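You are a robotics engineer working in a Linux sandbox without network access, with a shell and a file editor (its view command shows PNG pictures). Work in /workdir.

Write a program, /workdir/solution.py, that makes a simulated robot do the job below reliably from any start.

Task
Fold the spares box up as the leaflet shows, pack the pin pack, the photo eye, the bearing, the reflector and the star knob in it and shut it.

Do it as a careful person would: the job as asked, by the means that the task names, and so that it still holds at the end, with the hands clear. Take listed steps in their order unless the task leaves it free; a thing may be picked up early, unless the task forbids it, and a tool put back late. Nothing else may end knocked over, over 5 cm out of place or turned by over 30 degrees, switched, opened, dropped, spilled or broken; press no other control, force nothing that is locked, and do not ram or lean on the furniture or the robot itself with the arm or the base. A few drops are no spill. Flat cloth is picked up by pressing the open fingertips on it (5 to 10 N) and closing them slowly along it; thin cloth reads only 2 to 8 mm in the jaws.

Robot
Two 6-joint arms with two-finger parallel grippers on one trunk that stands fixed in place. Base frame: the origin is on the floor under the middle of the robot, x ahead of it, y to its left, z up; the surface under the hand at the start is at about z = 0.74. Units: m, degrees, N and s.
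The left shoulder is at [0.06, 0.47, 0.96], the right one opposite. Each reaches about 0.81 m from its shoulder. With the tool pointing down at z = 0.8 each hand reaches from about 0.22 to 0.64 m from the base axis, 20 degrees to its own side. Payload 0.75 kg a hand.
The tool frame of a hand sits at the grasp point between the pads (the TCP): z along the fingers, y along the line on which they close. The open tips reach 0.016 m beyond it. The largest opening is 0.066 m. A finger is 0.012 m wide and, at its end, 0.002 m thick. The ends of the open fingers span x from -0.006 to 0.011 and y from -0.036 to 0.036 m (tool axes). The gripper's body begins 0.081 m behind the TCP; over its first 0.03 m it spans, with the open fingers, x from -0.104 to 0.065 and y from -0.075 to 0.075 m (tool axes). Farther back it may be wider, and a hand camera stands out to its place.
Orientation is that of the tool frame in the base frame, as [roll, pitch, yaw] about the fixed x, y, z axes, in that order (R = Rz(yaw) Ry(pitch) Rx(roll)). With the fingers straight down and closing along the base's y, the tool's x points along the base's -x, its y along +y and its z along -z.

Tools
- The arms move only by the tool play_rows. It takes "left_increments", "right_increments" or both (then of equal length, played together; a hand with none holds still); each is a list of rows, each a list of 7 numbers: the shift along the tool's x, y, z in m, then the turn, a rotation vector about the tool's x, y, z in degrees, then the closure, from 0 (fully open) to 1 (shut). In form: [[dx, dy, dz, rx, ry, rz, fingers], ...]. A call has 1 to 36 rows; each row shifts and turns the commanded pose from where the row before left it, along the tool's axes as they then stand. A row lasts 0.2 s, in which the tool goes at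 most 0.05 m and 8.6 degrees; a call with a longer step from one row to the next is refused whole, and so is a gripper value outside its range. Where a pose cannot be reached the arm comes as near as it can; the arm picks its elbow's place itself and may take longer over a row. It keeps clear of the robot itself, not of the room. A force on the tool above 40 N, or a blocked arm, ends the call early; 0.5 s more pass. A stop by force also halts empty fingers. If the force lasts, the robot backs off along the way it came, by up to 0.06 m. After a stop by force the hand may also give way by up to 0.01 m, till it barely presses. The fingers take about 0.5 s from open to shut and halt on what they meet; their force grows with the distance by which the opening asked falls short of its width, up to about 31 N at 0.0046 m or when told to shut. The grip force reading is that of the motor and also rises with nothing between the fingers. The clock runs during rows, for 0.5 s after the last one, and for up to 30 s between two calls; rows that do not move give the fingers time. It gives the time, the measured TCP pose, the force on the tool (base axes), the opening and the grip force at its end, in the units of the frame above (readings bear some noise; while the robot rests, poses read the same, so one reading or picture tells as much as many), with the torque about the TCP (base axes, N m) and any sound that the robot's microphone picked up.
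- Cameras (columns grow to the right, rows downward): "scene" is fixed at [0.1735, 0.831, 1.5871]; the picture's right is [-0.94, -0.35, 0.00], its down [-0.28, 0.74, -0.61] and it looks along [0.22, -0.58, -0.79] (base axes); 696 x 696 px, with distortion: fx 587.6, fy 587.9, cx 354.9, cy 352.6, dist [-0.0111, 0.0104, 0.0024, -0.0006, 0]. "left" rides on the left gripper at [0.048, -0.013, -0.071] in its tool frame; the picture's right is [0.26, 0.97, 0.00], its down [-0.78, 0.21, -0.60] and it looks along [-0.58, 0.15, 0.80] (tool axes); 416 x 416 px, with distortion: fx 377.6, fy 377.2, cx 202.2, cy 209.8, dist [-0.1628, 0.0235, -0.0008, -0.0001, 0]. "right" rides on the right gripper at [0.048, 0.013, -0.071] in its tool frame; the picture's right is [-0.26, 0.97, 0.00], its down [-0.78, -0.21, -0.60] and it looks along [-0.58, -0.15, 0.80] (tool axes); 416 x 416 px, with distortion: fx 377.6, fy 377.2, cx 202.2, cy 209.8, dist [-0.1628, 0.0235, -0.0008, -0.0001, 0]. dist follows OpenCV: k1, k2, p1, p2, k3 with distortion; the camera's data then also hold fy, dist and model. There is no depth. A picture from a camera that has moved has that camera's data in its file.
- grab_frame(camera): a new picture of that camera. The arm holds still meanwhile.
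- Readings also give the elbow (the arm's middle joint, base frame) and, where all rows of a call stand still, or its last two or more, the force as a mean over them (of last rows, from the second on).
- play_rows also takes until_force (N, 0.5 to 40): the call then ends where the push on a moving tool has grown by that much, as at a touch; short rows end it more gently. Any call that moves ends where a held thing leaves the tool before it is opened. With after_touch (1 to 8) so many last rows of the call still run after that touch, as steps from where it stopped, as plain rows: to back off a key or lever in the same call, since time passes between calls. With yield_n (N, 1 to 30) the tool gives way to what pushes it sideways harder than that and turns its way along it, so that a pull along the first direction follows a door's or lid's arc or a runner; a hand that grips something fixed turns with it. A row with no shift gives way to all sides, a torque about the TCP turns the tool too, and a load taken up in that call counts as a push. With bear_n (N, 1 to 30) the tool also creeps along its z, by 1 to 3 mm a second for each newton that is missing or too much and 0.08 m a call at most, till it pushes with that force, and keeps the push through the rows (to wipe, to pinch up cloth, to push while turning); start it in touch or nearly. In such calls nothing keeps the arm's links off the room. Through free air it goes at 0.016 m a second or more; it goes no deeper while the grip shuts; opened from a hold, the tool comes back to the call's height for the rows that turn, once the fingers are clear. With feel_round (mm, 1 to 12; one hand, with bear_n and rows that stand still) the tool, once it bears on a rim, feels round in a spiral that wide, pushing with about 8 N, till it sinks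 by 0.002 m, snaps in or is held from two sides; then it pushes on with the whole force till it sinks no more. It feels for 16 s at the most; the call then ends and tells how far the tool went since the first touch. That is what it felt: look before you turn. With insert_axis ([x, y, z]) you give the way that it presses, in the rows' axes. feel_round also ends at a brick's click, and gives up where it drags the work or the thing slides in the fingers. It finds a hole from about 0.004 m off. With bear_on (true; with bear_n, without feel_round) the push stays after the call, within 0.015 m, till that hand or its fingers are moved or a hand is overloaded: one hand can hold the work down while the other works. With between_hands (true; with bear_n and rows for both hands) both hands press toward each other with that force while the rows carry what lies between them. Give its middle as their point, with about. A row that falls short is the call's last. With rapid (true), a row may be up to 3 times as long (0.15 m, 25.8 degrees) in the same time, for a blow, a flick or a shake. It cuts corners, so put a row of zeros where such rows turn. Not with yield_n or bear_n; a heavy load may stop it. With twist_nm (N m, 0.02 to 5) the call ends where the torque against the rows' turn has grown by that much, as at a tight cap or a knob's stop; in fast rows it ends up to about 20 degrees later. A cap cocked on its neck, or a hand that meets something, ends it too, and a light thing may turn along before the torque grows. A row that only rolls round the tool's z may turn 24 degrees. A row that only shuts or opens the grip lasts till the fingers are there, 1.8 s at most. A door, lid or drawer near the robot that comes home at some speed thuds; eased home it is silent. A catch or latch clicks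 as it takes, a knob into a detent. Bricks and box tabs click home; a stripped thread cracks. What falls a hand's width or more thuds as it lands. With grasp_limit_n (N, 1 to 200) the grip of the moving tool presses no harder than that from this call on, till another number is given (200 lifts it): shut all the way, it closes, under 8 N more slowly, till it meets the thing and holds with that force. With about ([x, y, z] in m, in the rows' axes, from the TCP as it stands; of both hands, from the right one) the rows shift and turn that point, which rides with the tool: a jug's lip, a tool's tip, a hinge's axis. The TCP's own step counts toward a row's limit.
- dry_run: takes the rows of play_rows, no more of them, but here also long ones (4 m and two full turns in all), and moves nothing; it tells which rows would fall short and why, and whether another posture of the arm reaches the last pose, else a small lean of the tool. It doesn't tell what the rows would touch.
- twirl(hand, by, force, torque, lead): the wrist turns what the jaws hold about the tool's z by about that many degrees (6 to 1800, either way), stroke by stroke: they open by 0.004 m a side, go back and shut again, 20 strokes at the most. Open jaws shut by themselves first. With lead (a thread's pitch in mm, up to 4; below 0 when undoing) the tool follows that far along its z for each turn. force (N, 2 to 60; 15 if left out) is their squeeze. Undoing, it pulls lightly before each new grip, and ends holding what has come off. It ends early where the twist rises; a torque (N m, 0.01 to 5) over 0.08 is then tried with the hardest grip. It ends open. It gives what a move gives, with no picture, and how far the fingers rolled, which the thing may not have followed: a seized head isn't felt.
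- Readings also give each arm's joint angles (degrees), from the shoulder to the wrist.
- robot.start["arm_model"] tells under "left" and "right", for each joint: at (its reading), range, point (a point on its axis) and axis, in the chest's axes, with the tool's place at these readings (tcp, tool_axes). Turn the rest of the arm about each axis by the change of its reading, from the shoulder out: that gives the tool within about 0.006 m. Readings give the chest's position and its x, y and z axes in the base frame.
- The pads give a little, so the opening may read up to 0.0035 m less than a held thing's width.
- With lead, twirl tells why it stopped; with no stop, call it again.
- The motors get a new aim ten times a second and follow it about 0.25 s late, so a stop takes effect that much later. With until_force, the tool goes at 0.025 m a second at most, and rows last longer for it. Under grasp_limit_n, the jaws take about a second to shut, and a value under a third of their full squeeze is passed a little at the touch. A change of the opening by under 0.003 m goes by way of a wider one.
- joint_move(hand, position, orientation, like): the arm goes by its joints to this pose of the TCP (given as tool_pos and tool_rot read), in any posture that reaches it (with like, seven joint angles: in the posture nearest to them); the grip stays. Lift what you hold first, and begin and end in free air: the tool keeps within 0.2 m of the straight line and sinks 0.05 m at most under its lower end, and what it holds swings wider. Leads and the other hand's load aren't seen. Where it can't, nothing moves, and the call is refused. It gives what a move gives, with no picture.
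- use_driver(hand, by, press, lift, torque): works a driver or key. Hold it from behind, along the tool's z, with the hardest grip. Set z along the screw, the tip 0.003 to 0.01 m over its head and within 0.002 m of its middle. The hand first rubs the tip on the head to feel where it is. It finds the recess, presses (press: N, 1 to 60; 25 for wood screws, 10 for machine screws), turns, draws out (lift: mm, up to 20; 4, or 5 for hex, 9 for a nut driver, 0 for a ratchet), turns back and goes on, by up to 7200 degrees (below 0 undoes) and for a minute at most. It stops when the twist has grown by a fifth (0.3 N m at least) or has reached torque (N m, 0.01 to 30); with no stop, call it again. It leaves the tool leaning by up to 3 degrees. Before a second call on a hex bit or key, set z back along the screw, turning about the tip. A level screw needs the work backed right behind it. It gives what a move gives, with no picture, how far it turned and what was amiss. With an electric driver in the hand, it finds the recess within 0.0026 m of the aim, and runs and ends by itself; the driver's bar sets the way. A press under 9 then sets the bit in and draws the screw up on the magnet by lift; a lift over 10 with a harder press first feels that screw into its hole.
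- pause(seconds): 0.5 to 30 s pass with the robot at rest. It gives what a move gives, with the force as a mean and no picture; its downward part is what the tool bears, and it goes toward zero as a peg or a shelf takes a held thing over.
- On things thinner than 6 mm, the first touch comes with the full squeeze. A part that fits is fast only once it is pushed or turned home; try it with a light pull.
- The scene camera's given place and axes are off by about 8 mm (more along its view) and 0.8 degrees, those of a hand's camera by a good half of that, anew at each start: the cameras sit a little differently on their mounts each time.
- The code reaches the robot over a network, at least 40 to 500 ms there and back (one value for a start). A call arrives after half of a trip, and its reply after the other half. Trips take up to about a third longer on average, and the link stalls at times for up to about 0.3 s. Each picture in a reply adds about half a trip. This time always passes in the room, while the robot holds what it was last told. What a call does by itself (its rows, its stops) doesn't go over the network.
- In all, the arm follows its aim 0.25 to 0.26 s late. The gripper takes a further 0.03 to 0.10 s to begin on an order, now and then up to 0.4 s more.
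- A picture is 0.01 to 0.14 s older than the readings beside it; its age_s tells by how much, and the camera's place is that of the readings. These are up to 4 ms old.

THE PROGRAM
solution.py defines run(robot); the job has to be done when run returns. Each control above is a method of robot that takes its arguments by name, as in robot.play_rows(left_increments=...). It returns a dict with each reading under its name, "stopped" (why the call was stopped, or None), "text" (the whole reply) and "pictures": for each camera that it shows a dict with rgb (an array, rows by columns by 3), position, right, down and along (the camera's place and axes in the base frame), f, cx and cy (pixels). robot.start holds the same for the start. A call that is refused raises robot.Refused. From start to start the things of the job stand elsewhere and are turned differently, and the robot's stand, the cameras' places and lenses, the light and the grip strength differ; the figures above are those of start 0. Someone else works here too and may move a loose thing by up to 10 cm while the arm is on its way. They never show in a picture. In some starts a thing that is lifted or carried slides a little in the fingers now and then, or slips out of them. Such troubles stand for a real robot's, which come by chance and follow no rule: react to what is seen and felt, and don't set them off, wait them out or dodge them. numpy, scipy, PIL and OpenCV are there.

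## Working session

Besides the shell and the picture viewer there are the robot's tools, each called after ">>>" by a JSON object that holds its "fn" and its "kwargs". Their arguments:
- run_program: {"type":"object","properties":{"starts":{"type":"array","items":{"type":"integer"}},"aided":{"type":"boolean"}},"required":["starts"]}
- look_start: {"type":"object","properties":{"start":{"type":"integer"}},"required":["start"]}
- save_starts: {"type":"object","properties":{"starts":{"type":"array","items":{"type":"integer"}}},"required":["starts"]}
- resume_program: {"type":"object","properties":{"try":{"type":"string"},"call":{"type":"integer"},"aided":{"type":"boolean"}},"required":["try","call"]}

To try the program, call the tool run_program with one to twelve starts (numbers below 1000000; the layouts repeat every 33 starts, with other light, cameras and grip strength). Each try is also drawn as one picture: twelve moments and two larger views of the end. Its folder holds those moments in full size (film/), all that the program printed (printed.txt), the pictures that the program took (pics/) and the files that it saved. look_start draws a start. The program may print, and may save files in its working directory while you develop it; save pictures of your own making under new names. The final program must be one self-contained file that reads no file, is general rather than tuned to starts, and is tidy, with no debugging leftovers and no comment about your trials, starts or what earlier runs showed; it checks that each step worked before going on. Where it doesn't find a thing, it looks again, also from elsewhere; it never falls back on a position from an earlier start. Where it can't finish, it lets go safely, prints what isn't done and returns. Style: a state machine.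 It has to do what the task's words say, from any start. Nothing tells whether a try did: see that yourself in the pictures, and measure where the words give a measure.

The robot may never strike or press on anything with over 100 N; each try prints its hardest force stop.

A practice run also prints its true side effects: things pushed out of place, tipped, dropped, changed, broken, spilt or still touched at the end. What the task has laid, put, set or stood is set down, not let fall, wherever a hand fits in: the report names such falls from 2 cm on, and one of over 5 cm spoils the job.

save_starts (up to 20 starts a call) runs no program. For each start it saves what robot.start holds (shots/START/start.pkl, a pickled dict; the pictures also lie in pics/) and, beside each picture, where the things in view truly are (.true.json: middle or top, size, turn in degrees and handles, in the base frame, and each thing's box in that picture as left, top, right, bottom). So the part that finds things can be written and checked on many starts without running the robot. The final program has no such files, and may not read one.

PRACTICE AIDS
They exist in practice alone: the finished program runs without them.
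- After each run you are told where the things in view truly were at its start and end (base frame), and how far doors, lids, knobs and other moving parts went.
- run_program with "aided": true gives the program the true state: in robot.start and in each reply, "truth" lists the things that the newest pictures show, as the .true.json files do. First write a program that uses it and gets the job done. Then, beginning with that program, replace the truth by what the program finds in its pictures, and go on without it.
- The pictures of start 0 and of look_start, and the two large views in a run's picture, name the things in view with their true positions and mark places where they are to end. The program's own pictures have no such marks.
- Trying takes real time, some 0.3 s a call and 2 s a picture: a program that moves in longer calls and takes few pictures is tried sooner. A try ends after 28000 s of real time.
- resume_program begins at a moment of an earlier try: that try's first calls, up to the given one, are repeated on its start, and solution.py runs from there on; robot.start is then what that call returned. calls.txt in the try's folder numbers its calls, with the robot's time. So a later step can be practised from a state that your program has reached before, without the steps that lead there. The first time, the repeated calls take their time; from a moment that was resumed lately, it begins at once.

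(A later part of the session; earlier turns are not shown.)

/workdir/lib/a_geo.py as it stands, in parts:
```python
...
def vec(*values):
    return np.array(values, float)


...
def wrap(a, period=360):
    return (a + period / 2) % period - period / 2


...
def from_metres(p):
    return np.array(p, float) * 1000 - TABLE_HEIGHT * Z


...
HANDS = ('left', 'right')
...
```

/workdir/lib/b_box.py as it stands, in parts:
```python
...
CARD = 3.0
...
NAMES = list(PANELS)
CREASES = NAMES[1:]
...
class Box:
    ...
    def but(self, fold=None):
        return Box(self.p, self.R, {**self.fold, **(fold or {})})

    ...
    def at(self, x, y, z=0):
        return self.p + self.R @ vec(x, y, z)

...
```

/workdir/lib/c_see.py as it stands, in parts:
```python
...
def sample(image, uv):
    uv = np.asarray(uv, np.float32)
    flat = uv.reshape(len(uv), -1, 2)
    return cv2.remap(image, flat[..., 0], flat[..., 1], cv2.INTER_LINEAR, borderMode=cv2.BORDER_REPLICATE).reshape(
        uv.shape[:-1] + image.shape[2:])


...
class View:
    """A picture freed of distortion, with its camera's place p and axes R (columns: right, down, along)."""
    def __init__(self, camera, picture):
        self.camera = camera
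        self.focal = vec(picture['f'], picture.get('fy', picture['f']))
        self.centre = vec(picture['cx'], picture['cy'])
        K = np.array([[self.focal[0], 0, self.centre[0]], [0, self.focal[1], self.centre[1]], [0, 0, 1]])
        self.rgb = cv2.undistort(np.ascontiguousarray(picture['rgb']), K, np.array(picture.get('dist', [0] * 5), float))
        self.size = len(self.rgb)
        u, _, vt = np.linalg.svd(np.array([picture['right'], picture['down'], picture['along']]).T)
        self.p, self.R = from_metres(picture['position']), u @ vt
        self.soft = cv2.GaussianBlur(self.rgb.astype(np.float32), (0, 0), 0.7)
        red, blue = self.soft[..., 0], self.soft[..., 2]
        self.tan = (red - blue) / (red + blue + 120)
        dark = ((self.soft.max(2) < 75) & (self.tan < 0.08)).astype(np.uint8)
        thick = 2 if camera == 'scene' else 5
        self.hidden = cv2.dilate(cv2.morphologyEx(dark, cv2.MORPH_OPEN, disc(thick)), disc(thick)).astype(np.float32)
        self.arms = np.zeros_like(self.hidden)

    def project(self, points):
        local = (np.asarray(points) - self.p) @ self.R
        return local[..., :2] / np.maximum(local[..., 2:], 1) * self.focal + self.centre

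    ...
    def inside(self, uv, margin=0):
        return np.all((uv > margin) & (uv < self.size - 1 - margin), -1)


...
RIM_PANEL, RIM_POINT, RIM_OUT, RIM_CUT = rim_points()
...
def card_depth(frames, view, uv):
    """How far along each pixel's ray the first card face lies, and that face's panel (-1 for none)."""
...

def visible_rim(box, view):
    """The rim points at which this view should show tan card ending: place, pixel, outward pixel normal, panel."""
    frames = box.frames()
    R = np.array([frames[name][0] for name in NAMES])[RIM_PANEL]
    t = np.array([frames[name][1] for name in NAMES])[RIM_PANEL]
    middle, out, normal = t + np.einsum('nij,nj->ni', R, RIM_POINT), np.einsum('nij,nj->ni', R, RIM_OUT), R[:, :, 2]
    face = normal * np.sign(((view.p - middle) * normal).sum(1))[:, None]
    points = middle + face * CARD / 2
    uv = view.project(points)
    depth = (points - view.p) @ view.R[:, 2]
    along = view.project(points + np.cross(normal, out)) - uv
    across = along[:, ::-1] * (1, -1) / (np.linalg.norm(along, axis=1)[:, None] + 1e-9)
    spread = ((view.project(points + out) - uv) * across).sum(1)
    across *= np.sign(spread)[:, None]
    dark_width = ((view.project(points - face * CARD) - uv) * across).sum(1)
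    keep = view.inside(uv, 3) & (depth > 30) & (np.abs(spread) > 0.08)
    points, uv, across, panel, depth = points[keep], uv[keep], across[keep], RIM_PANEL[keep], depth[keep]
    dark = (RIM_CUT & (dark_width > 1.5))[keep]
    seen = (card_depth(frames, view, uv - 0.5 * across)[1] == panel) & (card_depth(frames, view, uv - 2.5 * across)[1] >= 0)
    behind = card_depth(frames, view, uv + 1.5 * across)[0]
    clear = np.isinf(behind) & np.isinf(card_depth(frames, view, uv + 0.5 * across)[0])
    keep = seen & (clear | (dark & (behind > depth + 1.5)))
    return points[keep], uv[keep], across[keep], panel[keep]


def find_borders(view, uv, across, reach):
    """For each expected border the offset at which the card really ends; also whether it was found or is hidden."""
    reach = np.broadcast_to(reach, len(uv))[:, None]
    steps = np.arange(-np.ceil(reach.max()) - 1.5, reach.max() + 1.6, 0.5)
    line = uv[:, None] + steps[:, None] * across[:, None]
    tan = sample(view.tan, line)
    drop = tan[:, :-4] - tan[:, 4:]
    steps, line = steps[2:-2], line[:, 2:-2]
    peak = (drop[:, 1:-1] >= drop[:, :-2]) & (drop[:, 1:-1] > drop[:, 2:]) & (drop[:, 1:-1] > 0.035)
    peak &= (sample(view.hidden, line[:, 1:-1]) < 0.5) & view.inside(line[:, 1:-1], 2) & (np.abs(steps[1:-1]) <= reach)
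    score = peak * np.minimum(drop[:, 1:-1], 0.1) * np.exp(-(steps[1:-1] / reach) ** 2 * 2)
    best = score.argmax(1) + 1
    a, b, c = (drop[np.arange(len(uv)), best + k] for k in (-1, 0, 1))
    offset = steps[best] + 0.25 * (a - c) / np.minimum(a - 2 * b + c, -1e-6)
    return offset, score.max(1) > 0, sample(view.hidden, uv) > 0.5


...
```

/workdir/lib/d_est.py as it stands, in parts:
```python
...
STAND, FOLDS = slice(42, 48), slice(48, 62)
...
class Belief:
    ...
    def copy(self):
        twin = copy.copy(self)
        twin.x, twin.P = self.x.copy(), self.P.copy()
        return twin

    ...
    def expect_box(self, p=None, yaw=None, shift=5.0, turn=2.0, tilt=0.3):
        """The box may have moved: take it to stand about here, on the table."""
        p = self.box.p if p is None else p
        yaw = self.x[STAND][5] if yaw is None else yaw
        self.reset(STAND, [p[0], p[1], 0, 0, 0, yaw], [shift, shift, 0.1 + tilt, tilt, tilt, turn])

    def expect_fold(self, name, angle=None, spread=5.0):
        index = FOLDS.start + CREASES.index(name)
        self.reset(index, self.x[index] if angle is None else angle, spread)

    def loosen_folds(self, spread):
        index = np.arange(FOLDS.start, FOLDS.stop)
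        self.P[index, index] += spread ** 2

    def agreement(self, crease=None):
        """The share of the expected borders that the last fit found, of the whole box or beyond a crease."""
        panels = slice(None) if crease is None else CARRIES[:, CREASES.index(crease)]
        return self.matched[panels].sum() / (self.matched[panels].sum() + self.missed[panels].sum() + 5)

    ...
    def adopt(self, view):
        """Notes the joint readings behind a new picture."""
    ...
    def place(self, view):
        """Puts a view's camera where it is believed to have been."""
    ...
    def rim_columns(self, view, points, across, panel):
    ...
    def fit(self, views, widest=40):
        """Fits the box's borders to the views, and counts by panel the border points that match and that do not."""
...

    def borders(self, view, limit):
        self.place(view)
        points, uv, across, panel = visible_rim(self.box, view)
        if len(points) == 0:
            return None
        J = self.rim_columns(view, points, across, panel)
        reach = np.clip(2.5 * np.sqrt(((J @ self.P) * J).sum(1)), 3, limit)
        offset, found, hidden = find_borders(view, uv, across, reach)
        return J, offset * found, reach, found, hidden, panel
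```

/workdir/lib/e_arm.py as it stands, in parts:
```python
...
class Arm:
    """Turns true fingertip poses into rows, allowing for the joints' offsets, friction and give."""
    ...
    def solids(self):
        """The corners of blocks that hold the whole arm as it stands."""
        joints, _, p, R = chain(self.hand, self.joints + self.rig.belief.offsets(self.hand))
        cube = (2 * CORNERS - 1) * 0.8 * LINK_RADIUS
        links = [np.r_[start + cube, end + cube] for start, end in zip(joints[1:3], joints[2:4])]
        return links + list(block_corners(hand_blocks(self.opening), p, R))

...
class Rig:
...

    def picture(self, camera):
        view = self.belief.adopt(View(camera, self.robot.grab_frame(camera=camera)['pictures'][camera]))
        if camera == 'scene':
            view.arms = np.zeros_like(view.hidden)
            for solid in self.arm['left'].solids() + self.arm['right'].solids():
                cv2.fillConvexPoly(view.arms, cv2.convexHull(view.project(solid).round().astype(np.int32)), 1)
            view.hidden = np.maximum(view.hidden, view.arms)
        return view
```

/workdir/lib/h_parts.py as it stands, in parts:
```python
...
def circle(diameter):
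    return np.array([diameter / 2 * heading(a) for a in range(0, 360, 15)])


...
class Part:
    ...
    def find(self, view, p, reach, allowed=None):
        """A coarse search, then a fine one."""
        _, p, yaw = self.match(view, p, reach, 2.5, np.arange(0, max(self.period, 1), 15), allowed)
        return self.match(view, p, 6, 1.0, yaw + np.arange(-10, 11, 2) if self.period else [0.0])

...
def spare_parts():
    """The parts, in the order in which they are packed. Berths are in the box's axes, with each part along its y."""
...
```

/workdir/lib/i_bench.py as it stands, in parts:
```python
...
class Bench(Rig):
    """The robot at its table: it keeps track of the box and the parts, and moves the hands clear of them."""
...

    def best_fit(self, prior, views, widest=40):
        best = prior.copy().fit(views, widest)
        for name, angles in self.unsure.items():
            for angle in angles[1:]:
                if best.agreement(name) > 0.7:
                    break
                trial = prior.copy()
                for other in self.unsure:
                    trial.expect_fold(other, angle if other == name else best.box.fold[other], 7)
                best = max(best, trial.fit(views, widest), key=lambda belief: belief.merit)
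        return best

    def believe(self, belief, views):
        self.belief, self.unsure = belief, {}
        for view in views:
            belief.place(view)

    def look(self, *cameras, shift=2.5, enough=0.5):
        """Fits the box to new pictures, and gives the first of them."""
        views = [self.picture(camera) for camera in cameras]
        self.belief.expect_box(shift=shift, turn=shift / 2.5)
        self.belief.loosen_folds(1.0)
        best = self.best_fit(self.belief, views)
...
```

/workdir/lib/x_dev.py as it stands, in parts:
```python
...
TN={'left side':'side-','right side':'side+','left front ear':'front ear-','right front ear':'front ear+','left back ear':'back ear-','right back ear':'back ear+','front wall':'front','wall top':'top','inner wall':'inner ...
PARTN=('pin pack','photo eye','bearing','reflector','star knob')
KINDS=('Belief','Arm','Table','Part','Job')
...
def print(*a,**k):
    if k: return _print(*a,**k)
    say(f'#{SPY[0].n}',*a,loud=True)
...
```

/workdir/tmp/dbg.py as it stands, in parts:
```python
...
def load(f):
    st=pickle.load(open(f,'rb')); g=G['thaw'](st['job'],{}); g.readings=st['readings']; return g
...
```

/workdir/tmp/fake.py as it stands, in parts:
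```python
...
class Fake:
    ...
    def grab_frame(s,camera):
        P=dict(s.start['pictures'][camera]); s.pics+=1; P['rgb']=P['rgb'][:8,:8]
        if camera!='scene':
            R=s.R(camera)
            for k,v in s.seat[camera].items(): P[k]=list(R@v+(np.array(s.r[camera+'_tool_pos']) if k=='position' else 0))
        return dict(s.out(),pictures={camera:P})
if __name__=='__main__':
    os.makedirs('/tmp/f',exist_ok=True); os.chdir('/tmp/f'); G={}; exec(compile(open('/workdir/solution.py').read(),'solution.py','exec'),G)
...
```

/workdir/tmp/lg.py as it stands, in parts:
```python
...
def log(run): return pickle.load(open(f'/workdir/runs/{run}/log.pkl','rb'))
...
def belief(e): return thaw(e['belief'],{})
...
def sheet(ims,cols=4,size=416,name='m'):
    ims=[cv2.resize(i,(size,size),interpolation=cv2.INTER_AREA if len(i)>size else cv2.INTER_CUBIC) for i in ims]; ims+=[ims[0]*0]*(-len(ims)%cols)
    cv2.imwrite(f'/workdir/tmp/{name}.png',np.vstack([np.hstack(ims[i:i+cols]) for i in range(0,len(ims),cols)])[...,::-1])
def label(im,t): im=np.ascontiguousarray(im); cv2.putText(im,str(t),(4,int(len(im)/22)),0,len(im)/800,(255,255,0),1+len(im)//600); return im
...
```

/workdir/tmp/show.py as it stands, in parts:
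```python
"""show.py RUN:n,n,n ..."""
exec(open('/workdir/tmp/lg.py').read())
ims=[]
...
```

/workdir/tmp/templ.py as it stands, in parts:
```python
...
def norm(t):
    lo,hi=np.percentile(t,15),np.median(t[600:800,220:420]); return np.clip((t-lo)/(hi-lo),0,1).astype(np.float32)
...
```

View /workdir/tmp/m.png

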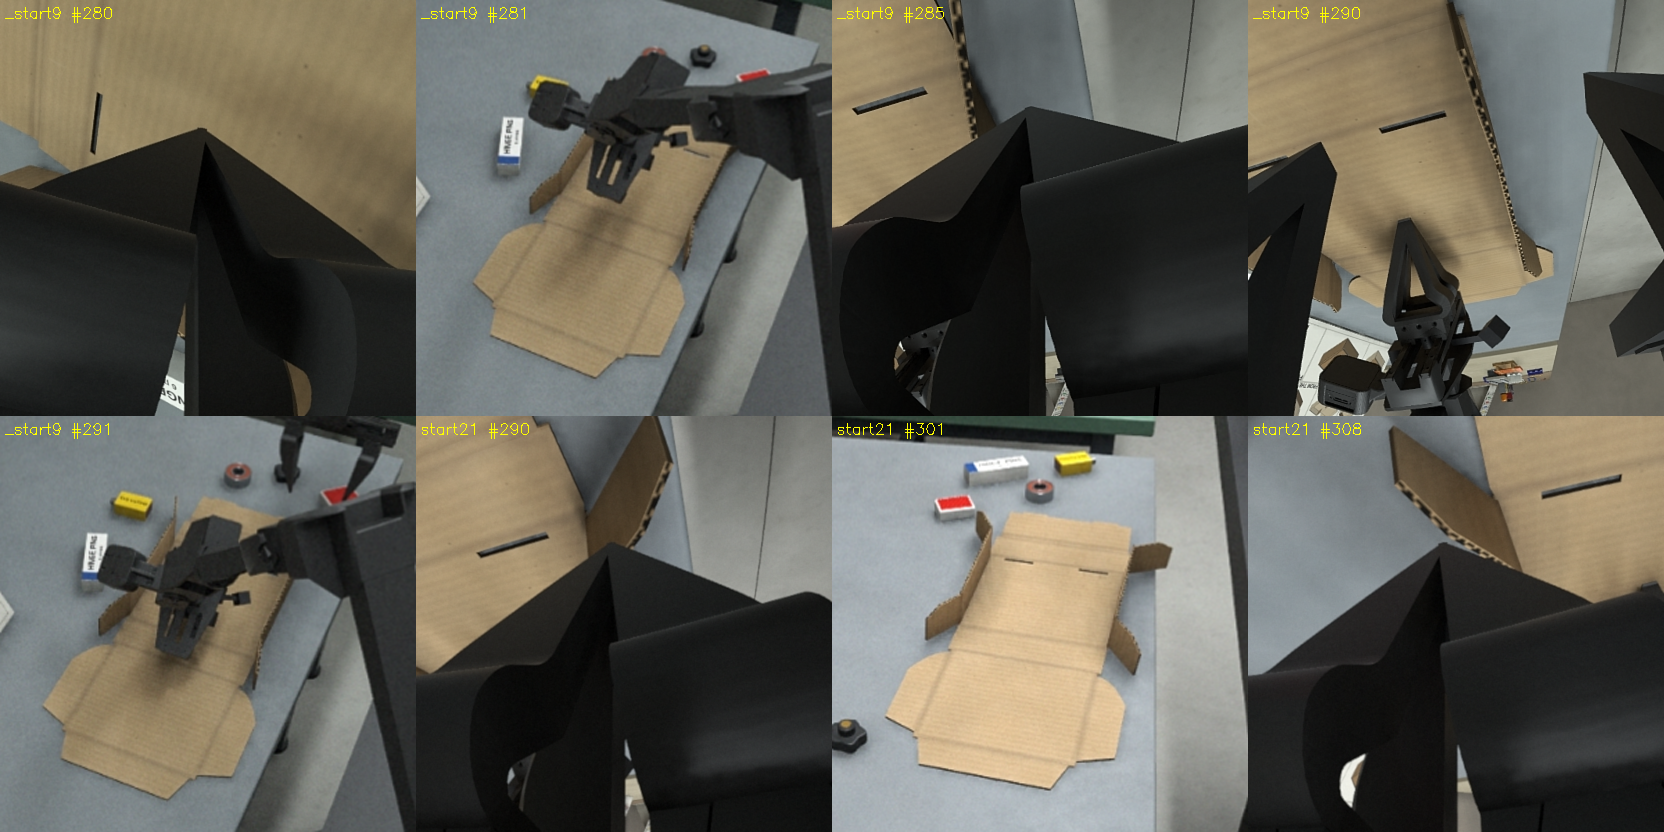

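```bash
cd /workdir && python - <<'E'
s=open('lib/d_est.py').read()
s=s.replace('''    def loosen_folds(self, spread):
        index = np.arange(FOLDS.start, FOLDS.stop)
        self.P[index, index] += spread ** 2
''','''    def loosen_folds(self, spread):
        """Creases that have been bent creep a little."""
        index = FOLDS.start + np.flatnonzero(np.abs(self.x[FOLDS]) > 3)
        self.P[index, index] += spread ** 2
''')
s=s.replace('''    def borders(self, view, limit):''','''    def scan(self, views, name):
        """The angle of a crease at which most borders fall near real ones, with all else as it is."""
        def merit(angle):
            total = 0
            for view in views:
                points, uv, across, _ = visible_rim(box.but({name: angle}), view)
                if len(points):
                    reach = np.maximum(2.5 * view.focal[0] / np.linalg.norm(points - view.p, axis=1), 2)
                    _, found, hidden = find_borders(view, uv, across, reach)
                    total += found.sum() - (~found & ~hidden).sum() / 2
            return total
        box = self.box
        for view in views:
            self.place(view)
        return max(range(-60 if 'ear' in name else 0, 130, 5), key=merit)

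    def borders(self, view, limit):''')
open('lib/d_est.py','w').write(s)
s=open('lib/i_bench.py').read()
a=s.index("    def best_fit"); b=s.index("    def believe")
s=s[:a]+'''    def best_fit(self, prior, views, widest=40):
        """Fits the box; tries other angles for the creases being worked, and for any panel that is not where it was."""
        def retry(name, angle):
            trial = prior.copy()
            for other in {name, *unsure}:
                trial.expect_fold(other, angle if other == name else best.box.fold[other], 7)
            return trial.fit(views, widest)
        best, unsure = prior.copy().fit(views, widest), set(self.unsure)
        for name, angles in self.unsure.items():
            for angle in angles[1:]:
                if best.agreement(name) < 0.7:
                    best = max(best, retry(name, angle), key=lambda belief: belief.merit)
        for name in CREASES:
            panel = NAMES.index(name)
            if best.agreement() > 0.45 and best.missed[panel] > max(10, best.matched[panel]):
                trial = retry(name, best.scan(views, name))
                if trial.merit > best.merit + 10 and trial.matched[panel] > max(8, 1.5 * trial.missed[panel]):
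                    best = trial
                    unsure.add(name)
        return best

'''+s[b:]
open('lib/i_bench.py','w').write(s)
E
cat > tmp/relook.py <<'E'
"""relook.py RUN [from to]: refits the logged looks from the logged priors"""
exec(open('/workdir/tmp/lg.py').read())
import time
def groups(L):
    G=[]
    for e in L:
        if G and G[-1][-1]['n']==e['n']-1 and e['cam']!=G[-1][-1]['cam'] and len(G[-1])<2: G[-1].append(e)
        else: G.append([e])
    return G
def refit(grp,shift=5):
    g=Bench.__new__(Bench); g.belief=belief(grp[0]); g.unsure=grp[0]['unsure']; views=[]
    for e in grp:
        v=view(e,g.belief); views.append(v)
        g.readings=e['last']; g.arm={h:Arm(g,h) for h in HANDS}; g.mask(v)
    g.belief.expect_box(shift=shift,turn=shift/2.5); g.belief.loosen_folds(1.0)
    b=g.best_fit(g.belief,views)
    for v in views: b.place(v)
    return b,views
def overlay(b,v,size=520):
    pts,uv,ac,panel=visible_rim(b.box,v); off,found,hid=find_borders(v,uv,ac,3) if len(uv) else ([],[],[])
    im=v.rgb; o=np.zeros(2)
    if v.camera=='scene': u=np.clip(v.project(b.box.at(0,60)).astype(int),150,546); o=u-150; im=im[o[1]:o[1]+300,o[0]:o[0]+300]
    k=size/len(im); im=cv2.resize(im,(size,size),interpolation=cv2.INTER_CUBIC)
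    for q,d,f,h in zip(uv,off,found,hid): cv2.circle(im,tuple(((q-o+.5)*k).astype(int)),1,(0,255,0) if f and abs(d)<1.5 else (0,0,255) if h else (255,0,0),-1)
    return im
if __name__=='__main__':
  for run in sys.argv[1].split(','):
    L=log(run); lo,hi=map(int,sys.argv[2:4]) if len(sys.argv)>2 else (19,9999); ims=[]
    for grp in groups(L):
        e=grp[-1]
        if not lo<=e['n']<=hi: continue
        t=time.process_time(); b,views=refit(grp); seen={TN[k[11:]] for x in grp for k in x['truth'] if k[11:] in TN}
        bad=' '.join(f"{k}={b.box.fold[k]:.0f}({a:.0f},was {belief(grp[0]).box.fold[k]:.0f}; {b.matched[NAMES.index(k)]}/{b.missed[NAMES.index(k)]})" for k,a in e['fold'].items() if abs(a-b.box.fold[k])>5 and k in seen)
        if bad or len(sys.argv)>2: print(run[-7:],e['n'],'+'.join(x['cam'][0] for x in grp),f'{b.matched.sum()}/{b.missed.sum()} {time.process_time()-t:.1f}s',bad)
        if len(sys.argv)>4: ims+=[label(overlay(b,v),e['n']) for v in views]
    if ims: sheet(ims,cols=min(3,len(ims)),size=520)
E
python - <<'E'
s=open('/workdir/lib/e_arm.py').read()
a=s.index("    def picture")
s=s[:a]+'''    def picture(self, camera):
        return self.mask(self.belief.adopt(View(camera, self.robot.grab_frame(camera=camera)['pictures'][camera])))

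    def mask(self, view):
        """Marks what the arms hide in a scene picture."""
        if view.camera == 'scene':
            for solid in self.arm['left'].solids() + self.arm['right'].solids():
                cv2.fillConvexPoly(view.arms, cv2.convexHull(view.project(solid).round().astype(np.int32)), 1)
            view.hidden = np.maximum(view.hidden, view.arms)
        return view
'''
open('/workdir/lib/e_arm.py','w').write(s)
E
python tmp/relook.py 061_start9,061_start21 | cut -c1-230 | head -70
```

```text
_start9 93 l+s 556/54 2.9s front ear-=0(-15,was 0; 0/10)
_start9 114 l 128/14 0.2s back ear-=-0(-15,was -0; 0/0)
_start9 122 l+s 383/69 2.5s front ear-=0(-15,was 0; 1/19)
_start9 124 l 109/10 0.2s front ear-=0(-15,was 0; 0/0) back ear-=-0(-15,was -0; 0/0)
_start9 131 l+s 384/61 2.6s back ear-=-1(-15,was -0; 3/13)
_start9 133 l 128/7 0.2s front ear-=0(-15,was 0; 0/0) back ear-=-1(-15,was -1; 0/0)
_start9 142 l+s 387/126 6.9s front ear+=1(-20,was 1; 1/21) back ear-=-1(-15,was -1; 3/13)
_start9 145 r 153/41 0.8s front ear-=1(-15,was -0; 3/11) back ear-=-1(-15,was -1; 0/0)
_start9 156 r 133/76 0.4s front ear+=1(-20,was 1; 0/0) front ear-=-2(-15,was -0; 6/45) back ear-=-1(-15,was -1; 0/0)
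_start9 163 s 357/80 2.2s back ear-=-1(-15,was -1; 3/14)
_start9 165 r 339/94 2.2s front ear+=-29(-20,was 1; 46/1) front ear-=-7(-15,was -0; 12/39) back ear-=-2(-15,was -2; 0/0) wing-=5(0,was 4; 0/0)
_start9 172 s 362/74 2.3s back ear-=-2(-15,was -2; 3/13)
_start9 174 r 344/91 2.1s front ear+=-28(-20,was 1; 46/1) front ear-=-9(-15,was -1; 16/35) back ear-=-2(-15,was -2; 0/0)
_start9 181 s 357/80 2.2s back ear-=-3(-15,was -2; 2/15)
_start9 183 r 342/86 2.2s front ear+=-28(-20,was 1; 46/1) front ear-=-10(-15,was -2; 19/32) back ear-=-3(-15,was -3; 0/0)
_start9 190 s 358/81 2.3s back ear-=-4(-15,was -3; 3/15)
_start9 192 r 336/83 2.1s front ear+=-26(-20,was 1; 47/1) back ear-=-5(-15,was -5; 0/0) wing-=5(0,was 4; 0/0)
_start9 199 s 349/65 1.6s front ear-=-3(-15,was -3; 0/0)
_start9 201 r 316/84 2.1s front ear+=-26(-20,was 1; 47/1) front ear-=2(-15,was -3; 3/30) back ear-=-6(-15,was -7; 0/0) wing-=5(0,was 4; 0/0)
_start9 208 s 346/67 1.6s lid=-5(-0,was -5; 9/3) flap=5(0,was 5; 48/8) front ear-=-3(-15,was -3; 0/0)
_start9 210 r 343/85 2.1s front ear+=-26(-20,was 1; 47/1) wing-=5(0,was 3; 0/0)
_start9 217 s 372/70 1.6s lid=-5(-0,was -5; 9/3) flap=5(0,was 5; 50/6)
_start9 219 r 344/79 2.2s front ear+=-27(-20,was 1; 47/1)
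_start9 226 s 362/74 0.9s lid=-5(-0,was -5; 9/3) flap=5(0,was 5; 49/7)
_start9 228 r 314/75 1.5s front ear+=-27(-20,was 1; 46/2) front ear-=-6(-15,was -5; 2/35)
_start9 230 r 317/69 1.4s front ear+=-29(-20,was 1; 46/2)
_start9 232 r 226/95 0.8s front ear+=0(-20,was 1; 17/17)
_start9 239 s 377/64 1.6s lid=-6(-0,was -5; 10/2) flap=5(0,was 5; 50/6)
_start9 241 r 286/76 0.8s front ear+=-2(-20,was 1; 18/16)
_start9 253 l 127/92 0.7s lid=-6(-0,was -6; 0/0) back ear+=-1(-20,was -1; 0/0)
_start9 291 r+s 559/107 4.2s front ear-=112(2,was 97; 11/23)
start21 84 l+s 521/60 1.7s front ear-=0(-41,was 0; 0/9) back ear-=-1(-41,was -1; 0/0)
start21 167 l 124/21 0.2s back ear-=-1(-41,was -1; 0/0)
start21 176 l+s 429/111 4.5s back ear+=-1(-11,was -1; 5/22)
start21 178 l 141/26 0.5s back ear+=-1(-11,was -1; 0/0) back ear-=-1(-41,was -1; 0/0)
start21 187 l+s 462/104 4.5s front ear+=0(-31,was 0; 0/31) front ear-=0(-40,was 0; 0/0) back ear-=-1(-41,was -1; 0/0)
start21 190 r 44/36 0.4s front ear+=0(-31,was 0; 1/30) front ear-=0(-40,was 0; 0/0) back ear-=-1(-41,was -1; 0/0)
start21 201 r 0.0/0.0 0.0s front ear+=0(-31,was 0; 0.0/0.0) front ear-=0(-40,was 0; 0.0/0.0) back ear-=-1(-41,was -1; 0.0/0.0)
start21 212 r 0/0 0.1s front ear+=0(-31,was 0; 0/0) back ear+=0(-32,was 0; 0/0) front ear-=0(-40,was 0; 0/0) back ear-=-1(-41,was -1; 0/0)
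start21 219 s 429/88 2.2s front ear-=0(-40,was 0; 0/0) back ear-=-1(-41,was -1; 0/0)
start21 221 r 0/0 0.1s front ear+=0(-31,was 0; 0/0) back ear+=1(-32,was 1; 0/0) front ear-=0(-40,was 0; 0/0) back ear-=-1(-41,was -1; 0/0)
start21 228 s 450/89 2.3s front ear-=0(-40,was 0; 0/0) back ear-=-1(-41,was -1; 0/0)
start21 230 l 0.0/0.0 0.0s front ear+=0(-31,was 0; 0.0/0.0) back ear+=2(-32,was 2; 0.0/0.0) front ear-=0(-40,was 0; 0.0/0.0)
start21 241 l 128/78 1.0s back ear+=2(-32,was 2; 0/0) back ear-=-1(-41,was -1; 0/0)
start21 247 l+s 421/73 1.4s back ear+=2(-32,was 2; 0/9) front ear-=0(-40,was 0; 0/0) back ear-=-1(-41,was -1; 0/9)
start21 250 r 112/2 0.5s back ear+=2(-32,was 2; 0/0) front ear-=0(-40,was 0; 0/0)
start21 252 r 101/2 0.3s back ear+=2(-32,was 2; 0/0) front ear-=0(-40,was 0; 0/0)
start21 266 r+s 463/48 1.4s front ear-=0(-40,was 0; 0/0) back ear-=-1(-41,was -1; 0/0)
start21 268 r 92/11 0.4s front ear-=0(-40,was 0; 0/0) back ear-=-1(-41,was -1; 0/0)
start21 282 r+s 441/62 1.4s front ear-=0(-40,was 0; 0/0) back ear-=-1(-41,was -1; 0/0)
start21 286 l+s 278/19 0.5s front ear+=2(-31,was 2; 0/1) back ear+=2(-31,was 2; 8/9) front ear-=0(-40,was 0; 0/0) back ear-=-1(-41,was -1; 0/0)
start21 290 r 32/23 0.9s front ear+=2(-31,was 2; 0/0) back ear+=2(-31,was 2; 0/0) front ear-=1(-40,was 0; 6/17) back ear-=-1(-41,was -1; 0/0)
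start21 301 s 436/28 2.9s side-=90(83,was 90; 0/0) front ear-=45(-53,was 97; 0/0) back ear-=-1(-41,was -1; 0/0)
start21 304 l+s 334/23 1.5s front ear+=3(-31,was 2; 0/3) side-=90(83,was 90; 0/0) front ear-=112(-53,was 112; 0/0) back ear-=-1(-41,was -1; 0/0)
start21 308 r 61/16 0.6s back ear+=3(-31,was 3; 0/0) side-=90(83,was 90; 0/0) front ear-=112(-53,was 112; 0/0) back ear-=-1(-41,was -1; 0/0)
start21 317 s 380/27 2.7s side-=90(83,was 90; 0/0) front ear-=112(-53,was 112; 0/0) back ear-=-1(-41,was -1; 0/0)
start21 320 l+s 382/10 2.7s side-=90(83,was 90; 0/0) front ear-=112(-53,was 112; 0/0) back ear-=-1(-41,was -1; 0/0)
start21 324 r 25/2 0.2s front ear+=110(-29,was 110; 0/0) back ear+=3(-32,was 3; 0/0) side-=90(83,was 90; 0/0) front ear-=112(-53,was 112; 0/0) back ear-=-1(-41,was -1; 0/0)
start21 338 r+s 329/72 8.0s top=46(67,was 80; 0/0) inner=99(57,was 99; 43/14) front ear+=110(-32,was 110; 0/39) side-=90(83,was 90; 0/0) front ear-=112(-53,was 112; 0/0) back ear-=-1(-41,was -1; 0/0)
start21 341 r+s 271/21 1.5s top=45(67,was 45; 0/0) inner=99(57,was 99; 5/0) front ear+=110(-32,was 110; 0/4) side-=90(83,was 90; 0/0) front ear-=112(-53,was 112; 0/0) back ear-=-1(-41,was -1; 0/0)
start21 355 r+s 339/92 3.7s top=74(53,was 80; 0/0) inner=100(47,was 99; 57/8) front ear+=110(-32,was 110; 0/47) side-=90(83,was 90; 0/0) front ear-=112(-53,was 112; 0/0) back ear-=-1(-41,was -1; 0/0)
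start21 358 r+s 264/20 1.5s top=75(53,was 75; 0/0) inner=99(47,was 98; 2/6) front ear+=110(-32,was 110; 1/5) side-=90(83,was 90; 0/0) front ear-=112(-53,was 112; 0/0) back ear-=-1(-41,was -1; 0/0)
start21 372 r+s 337/95 3.8s top=74(52,was 80; 0/0) inner=101(45,was 99; 57/9) front ear+=110(-32,was 110; 1/46) side-=90(83,was 90; 0/0) front ear-=112(-53,was 112; 0/0) back ear-=-1(-41,was -1; 0/0)
start21 375 r+s 258/22 1.5s top=73(52,was 73; 0/0) inner=100(45,was 100; 2/5) front ear+=110(-32,was 110; 1/4) side-=90(83,was 90; 0/0) front ear-=112(-53,was 112; 0/0) back ear-=-1(-41,was -1; 0/0)
start21 389 r+s 336/97 3.7s top=75(52,was 80; 0/0) inner=99(45,was 99; 58/8) front ear+=110(-31,was 110; 0/47) side-=90(83,was 90; 0/0) front ear-=112(-53,was 112; 0/0) back ear-=-1(-41,was -1; 0/0)
start21 392 r+s 258/21 1.4s top=77(52,was 77; 0/0) inner=96(45,was 96; 2/5) front ear+=110(-31,was 110; 1/3) side-=90(83,was 90; 0/0) front ear-=112(-53,was 112; 0/0) back ear-=-1(-41,was -1; 0/0)
start21 406 r+s 340/90 3.7s top=76(52,was 80; 0/0) inner=99(45,was 99; 58/8) front ear+=110(-31,was 110; 1/46) side-=90(83,was 90; 0/0) front ear-=112(-53,was 112; 0/0) back ear-=-1(-41,was -1; 0/0)
start21 409 r+s 254/28 1.6s top=76(52,was 76; 0/0) inner=98(45,was 97; 2/6) front ear+=110(-31,was 110; 1/5) side-=90(83,was 90; 0/0) front ear-=112(-53,was 112; 0/0) back ear-=-1(-41,was -1; 0/0)
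start21 423 r+s 335/99 3.7s top=74(52,was 80; 0/0) inner=99(45,was 99; 57/10) front ear+=110(-31,was 110; 0/47) side-=90(83,was 90; 0/0) front ear-=112(-53,was 112; 0/0) back ear-=-1(-41,was -1; 0/0)
```

```bash
cd /workdir && cat > tmp/ov.py <<'E'
"""ov.py [t] RUN:n,n ... overlays of refits (t: with the true folds)"""
_a=__import__('sys').argv[1:]; __name__='x'; exec(open('/workdir/tmp/relook.py').read())
ims=[]; T=False
for a in _a:
    if a in 'tf': T=a=='t'; continue
    run,ns=a.split(':'); G=groups(log(run))
    for n in ns.split(','):
        grp=min(G,key=lambda g:abs(g[-1]['n']-int(n)))
        if T:
            for e in grp: e['belief']['x'][FOLDS]=[grp[-1]['fold'][k] for k in CREASES]; e['unsure']={}
        b,views=refit(grp); print(n,b.matched.sum(),b.missed.sum(),{k:(round(b.box.fold[k]),round(t),int(b.matched[NAMES.index(k)]),int(b.missed[NAMES.index(k)])) for k,t in grp[-1]['fold'].items() if abs(t-b.box.fold[k])>3})
        ims+=[label(overlay(b,v),n) for v in views]
sheet(ims,cols=min(3,len(ims)),size=520)
E
python tmp/ov.py t 061_start21:301 061_start9:163,165,291 f 061_start9:163
```

```text
301 543 23 {}
163 476 69 {}
165 352 83 {}
291 527 60 {'front ear-': (-1, 2, 22, 2)}
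163 357 80 {'lid': (-3, 0, 10, 2), 'flap': (3, 0, 49, 7), 'front ear+': (1, -20, 0, 0), 'back ear+': (-1, -20, 0, 0), 'wing+': (5, 0, 58, 0), 'back ear-': (-1, -15, 3, 14), 'wing-': (4, 0, 29, 22)}
```

View /workdir/tmp/m.png

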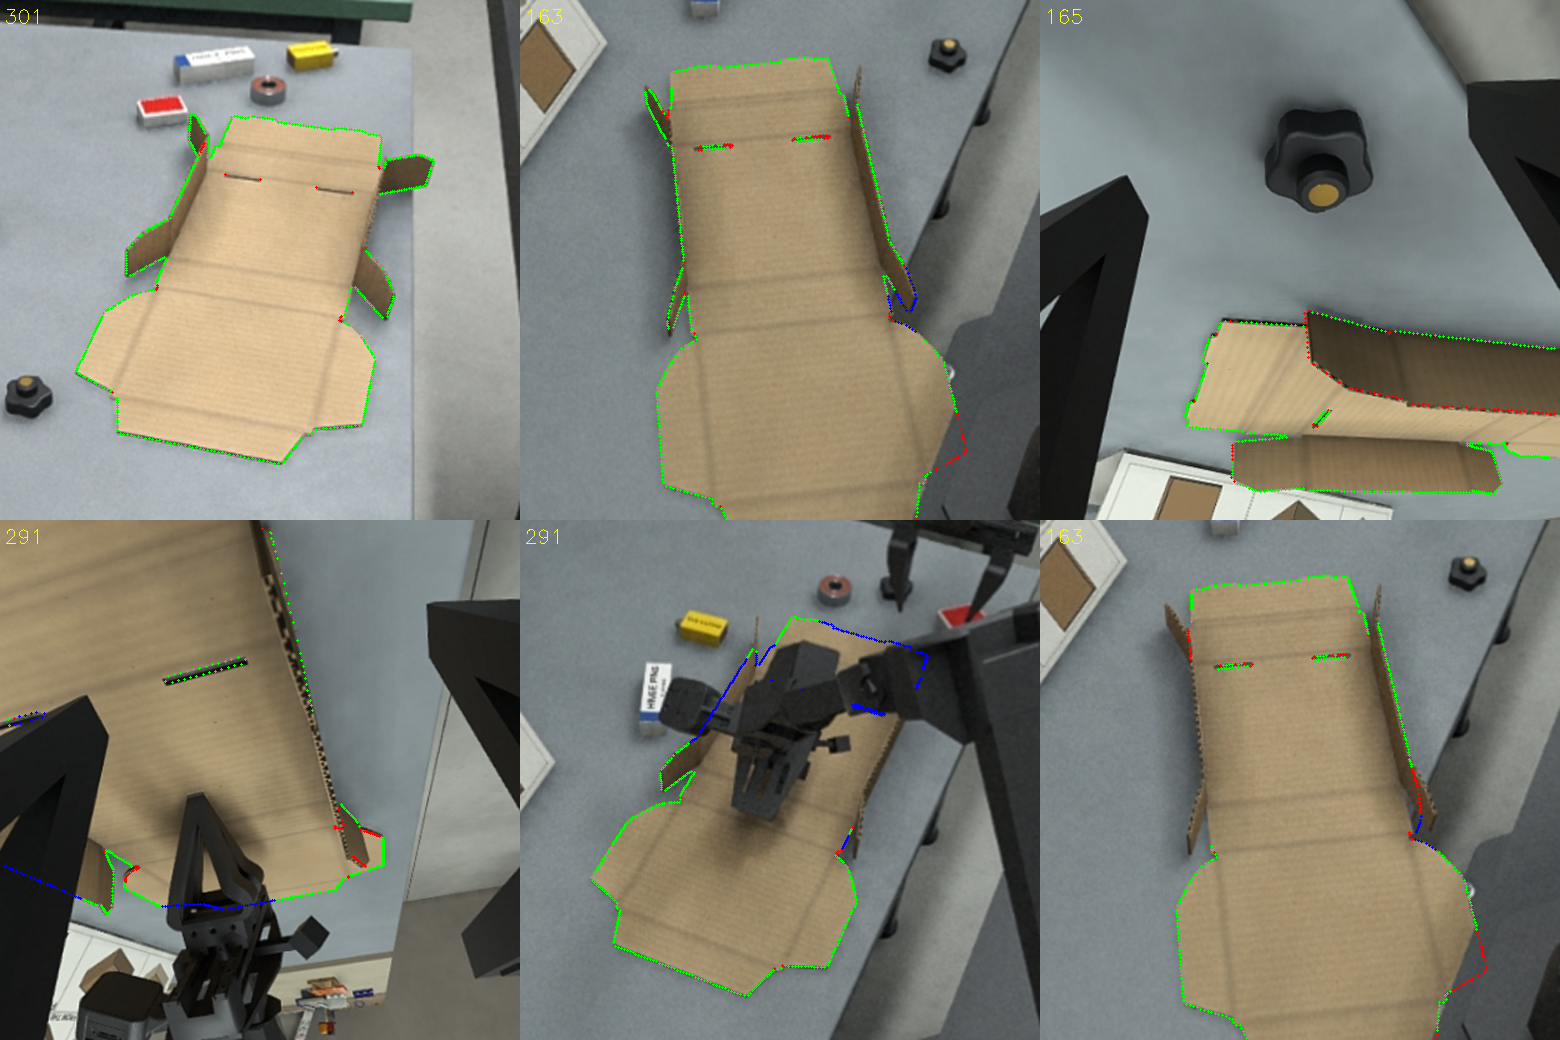

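```bash
cd /workdir && python - <<'E'
s=open('lib/c_see.py').read()
s=s.replace("""        self.tan = (red - blue) / (red + blue + 120)
""","""        self.tan = (red - blue) / (red + blue + 120)
        self.shade = -0.15 * np.log(red + 10)
""")
a=s.index("def visible_rim"); b=s.index("    steps, line = steps[2:-2]")
s=s[:a]+'''Rim = namedtuple('Rim', 'points uv across panel shaded')


def visible_rim(box, view):
    """The border points that this view should show: place, pixel, outward pixel normal and panel.

    Most are where tan card ends. At the shaded ones a steep, dark panel ends before level, bright card.
    """
    frames = box.frames()
    turns, shifts = (np.array([frames[name][k] for name in NAMES]) for k in (0, 1))
    R, t = turns[RIM_PANEL], shifts[RIM_PANEL]
    middle, out, normal = t + np.einsum('nij,nj->ni', R, RIM_POINT), np.einsum('nij,nj->ni', R, RIM_OUT), R[:, :, 2]
    face = normal * np.sign(((view.p - middle) * normal).sum(1))[:, None]
    points = middle + face * CARD / 2
    uv = view.project(points)
    depth = (points - view.p) @ view.R[:, 2]
    along = view.project(points + np.cross(normal, out)) - uv
    across = along[:, ::-1] * (1, -1) / (np.linalg.norm(along, axis=1)[:, None] + 1e-9)
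    spread = ((view.project(points + out) - uv) * across).sum(1)
    across *= np.sign(spread)[:, None]
    edge_width = ((view.project(points - face * CARD) - uv) * across).sum(1)
    keep = view.inside(uv, 3) & (depth > 30) & (np.abs(spread) > 0.08)
    points, uv, across, panel, depth, face, edge_width, cut = (
        values[keep] for values in (points, uv, across, RIM_PANEL, depth, face, edge_width, RIM_CUT))
    seen = (card_depth(frames, view, uv - 0.5 * across)[1] == panel) & (card_depth(frames, view, uv - 2.5 * across)[1] >= 0)
    behind, backdrop = card_depth(frames, view, uv + (1.5 + np.maximum(edge_width, 0))[:, None] * across)
    clear = np.isinf(behind) & np.isinf(card_depth(frames, view, uv + 0.5 * across)[0])
    shaded = (backdrop >= 0) & (behind > depth + 6) & (face[:, 2] < 0.4) & (np.abs(turns[backdrop, 2, 2]) > 0.8)
    points[shaded & (edge_width > 0)] -= CARD * face[shaded & (edge_width > 0)]
    keep = seen & (clear | shaded | (cut & (edge_width > 1.5) & (behind > depth + 1.5)))
    return Rim(points[keep], view.project(points[keep]), across[keep], panel[keep], shaded[keep])


def find_borders(view, rim, reach):
    """For each expected border the offset at which the card really ends; also whether it was found or is hidden."""
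    uv, reach = rim.uv, np.broadcast_to(reach, len(rim.uv))[:, None]
    steps = np.arange(-np.ceil(reach.max()) - 1.5, reach.max() + 1.6, 0.5)
    line = uv[:, None] + steps[:, None] * rim.across[:, None]
    level = np.where(rim.shaded[:, None], sample(view.shade, line), sample(view.tan, line))
    drop = level[:, :-4] - level[:, 4:]
'''+s[b:]
open('lib/c_see.py','w').write(s)
s=open('lib/d_est.py').read()
s=s.replace('''                points, uv, across, _ = visible_rim(box.but({name: angle}), view)
                if len(points):
                    reach = np.maximum(2.5 * view.focal[0] / np.linalg.norm(points - view.p, axis=1), 2)
                    _, found, hidden = find_borders(view, uv, across, reach)
''','''                rim = visible_rim(box.but({name: angle}), view)
                if len(rim.uv):
                    reach = np.maximum(2.5 * view.focal[0] / np.linalg.norm(rim.points - view.p, axis=1), 2)
                    _, found, hidden = find_borders(view, rim, reach)
''')
a=s.index("        points, uv, across, panel = visible_rim(self.box, view)")
s=s[:a]+'''        rim = visible_rim(self.box, view)
        if len(rim.uv) == 0:
            return None
        J = self.rim_columns(view, rim.points, rim.across, rim.panel)
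        reach = np.clip(2.5 * np.sqrt(((J @ self.P) * J).sum(1)), 3, limit)
        offset, found, hidden = find_borders(view, rim, reach)
        return J, offset * found, reach, found, hidden, rim.panel
'''
open('lib/d_est.py','w').write(s)
s=open('lib/i_bench.py').read()
s=s.replace('''            panel = NAMES.index(name)
            if best.agreement() > 0.45 and best.missed[panel] > max(10, best.matched[panel]):
                trial = retry(name, best.scan(views, name))
                if trial.merit > best.merit + 10 and trial.matched[panel] > max(8, 1.5 * trial.missed[panel]):
''','''            panel, worked = NAMES.index(name), name in self.unsure
            if best.agreement() > 0.45 and (best.agreement(name) < 0.6 if worked else best.missed[panel] > max(8, best.matched[panel])):
                trial = retry(name, best.scan(views, name))
                if trial.merit > best.merit + 8 and (worked or trial.matched[panel] > max(8, 1.5 * trial.missed[panel])):
''')
open('lib/i_bench.py','w').write(s)
s=open('tmp/relook.py').read()
s=s.replace("pts,uv,ac,panel=visible_rim(b.box,v); off,found,hid=find_borders(v,uv,ac,3) if","rim=visible_rim(b.box,v); uv=rim.uv; off,found,hid=find_borders(v,rim,3) if")
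open('tmp/relook.py','w').write(s)
E
python tmp/ov.py f 061_start21:301 061_start9:165,291 t 061_start21:338 ; python - <<'E'
exec(open('/workdir/tmp/lg.py').read())
for f in sorted(glob.glob('/workdir/runs/0[56]*/log.pkl'))[-12:]:
    L=pickle.load(open(f,'rb')); print(f,len(L),list(L[0]) if L else '')
E
```

```text
301 498 24 {'lid': (-3, 0, 9, 3), 'flap': (3, 0, 70, 0), 'front ear+': (-28, -31, 40, 1), 'back ear-': (-1, -41, 0, 0)}
165 349 39 {'front ear+': (1, -20, 16, 15), 'front ear-': (-11, -15, 41, 10), 'back ear-': (-2, -15, 0, 0), 'wing-': (5, 0, 0, 0)}
291 565 61 {'front ear-': (-1, 2, 23, 9)}
338 502 61 {}
/workdir/runs/052_start31/log.pkl 13 ['tag', 'cam', 'pic', 'n', 'last', 'truth', 'belief']
/workdir/runs/053_start31/log.pkl 30 ['tag', 'cam', 'pic', 'n', 'last', 'truth', 'belief']
/workdir/runs/054_start31/log.pkl 20 ['tag', 'cam', 'pic', 'n', 'last', 'truth', 'belief']
/workdir/runs/055_start31/log.pkl 17 ['tag', 'cam', 'pic', 'n', 'last', 'truth', 'belief']
/workdir/runs/056_start31/log.pkl 10 ['tag', 'cam', 'pic', 'n', 'last', 'truth', 'belief']
/workdir/runs/057_start31/log.pkl 8 ['tag', 'cam', 'pic', 'n', 'last', 'truth', 'belief']
/workdir/runs/058_start31/log.pkl 17 ['tag', 'cam', 'pic', 'n', 'last', 'truth', 'belief']
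/workdir/runs/059_start31/log.pkl 13 ['tag', 'cam', 'pic', 'n', 'last', 'truth', 'belief']
/workdir/runs/060_start31/log.pkl 18 ['tag', 'cam', 'pic', 'n', 'last', 'truth', 'belief']
/workdir/runs/061_start21/log.pkl 99 ['tag', 'cam', 'pic', 'n', 'last', 'truth', 'fold', 'belief', 'unsure']
/workdir/runs/061_start28/log.pkl 83 ['tag', 'cam', 'pic', 'n', 'last', 'truth', 'fold', 'belief', 'unsure']
/workdir/runs/061_start9/log.pkl 74 ['tag', 'cam', 'pic', 'n', 'last', 'truth', 'fold', 'belief', 'unsure']
```

View /workdir/tmp/m.png

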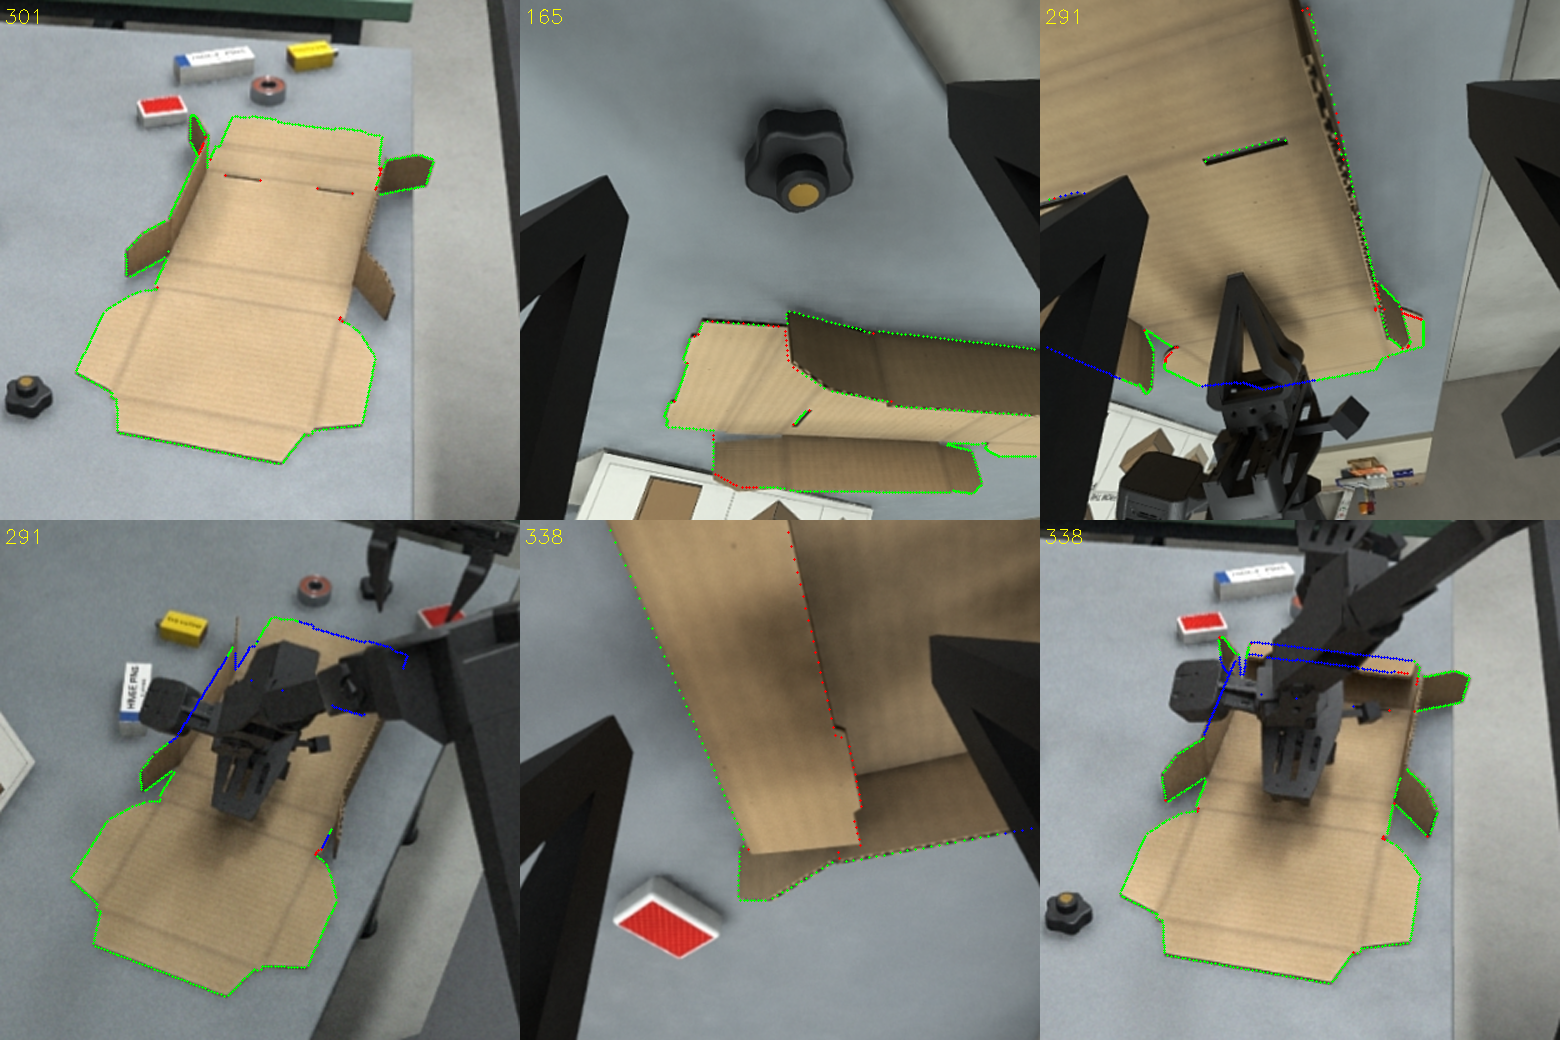

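```bash
cd /workdir && cat > tmp/t_spot.py <<'E'
exec(open('/workdir/tmp/lg.py').read())
res={}
for run in sys.argv[1].split(','):
    last=None
    for e in log(run):
        if e['cam']=='scene': continue
        v=None
        for part in spare_parts():
            t=e['truth'].get(part.name)
            if not t or t['tilt']>10: continue
            v=v or view(e); c=from_metres(t['centre']); uv=v.project(part.points(c*(1,1,0),t['yaw']))
            d=np.linalg.norm(c-v.p)
            if not v.inside(uv,5).all() or d>260 or sample(v.hidden,uv).mean()>0.1 and part.name!='star knob': continue
            if part.name=='star knob' and (uv[:,1].max()>260): continue
            p0=c*(1,1,0)+(c[2]>part.height/2+2)*3*Z
            l,p,yaw=part.find(v,p0+vec(12,-9,0),45)
            res.setdefault(part.name,[]).append(f"{run[-2:]}#{e['n']}:{l:.2f}[{c[0]-p[0]:.0f},{c[1]-p[1]:.0f}"+(f",{wrap(t['yaw']-yaw,180):.0f}]" if part.period else ']'))
for k,r in res.items(): print(k,' '.join(r[:22]))
E
python tmp/t_spot.py 061_start28,061_start9,061_start21
```

```text
reflector 28#93:0.94[-1,1,0] 28#209:0.96[-1,14,-1] 28#218:0.96[-1,-2,1] t9#145:0.97[-1,-4,1] 21#250:0.93[4,-5,1] 21#265:0.93[3,-5,1] 21#281:0.94[2,-4,1]
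star knob 28#104:0.90[1,-1] t9#156:0.88[2,-3] t9#165:0.90[1,-2] t9#174:0.89[1,-2] t9#183:0.88[0,-2] t9#192:0.87[1,-3] t9#201:0.86[1,-3] t9#210:0.88[1,-3] t9#219:0.87[1,-3] t9#230:0.86[0,-3] t9#232:0.87[0,-3] t9#241:0.89[0,-2] 21#212:0.90[5,-2] 21#221:0.90[5,-2] 21#230:0.88[2,-3]
photo eye 28#203:0.44[3,-7,1] 28#229:0.35[2,-5,1] 28#235:0.35[2,-6,1] 28#241:0.34[2,-5,1] 28#247:0.34[3,-6,-3] 28#253:0.26[-0,4,-1] 28#259:0.25[4,5,-18] 28#265:0.25[4,5,-18] 28#271:0.34[2,-5,1] 28#277:0.24[4,5,-18] 28#283:0.29[3,-4,1] 28#289:0.26[0,3,-1] 28#295:0.27[4,5,-18] 28#301:0.35[3,-5,1] 21#201:0.82[2,-4,-1]
pin pack 21#190:0.75[4,-2,-1]
```

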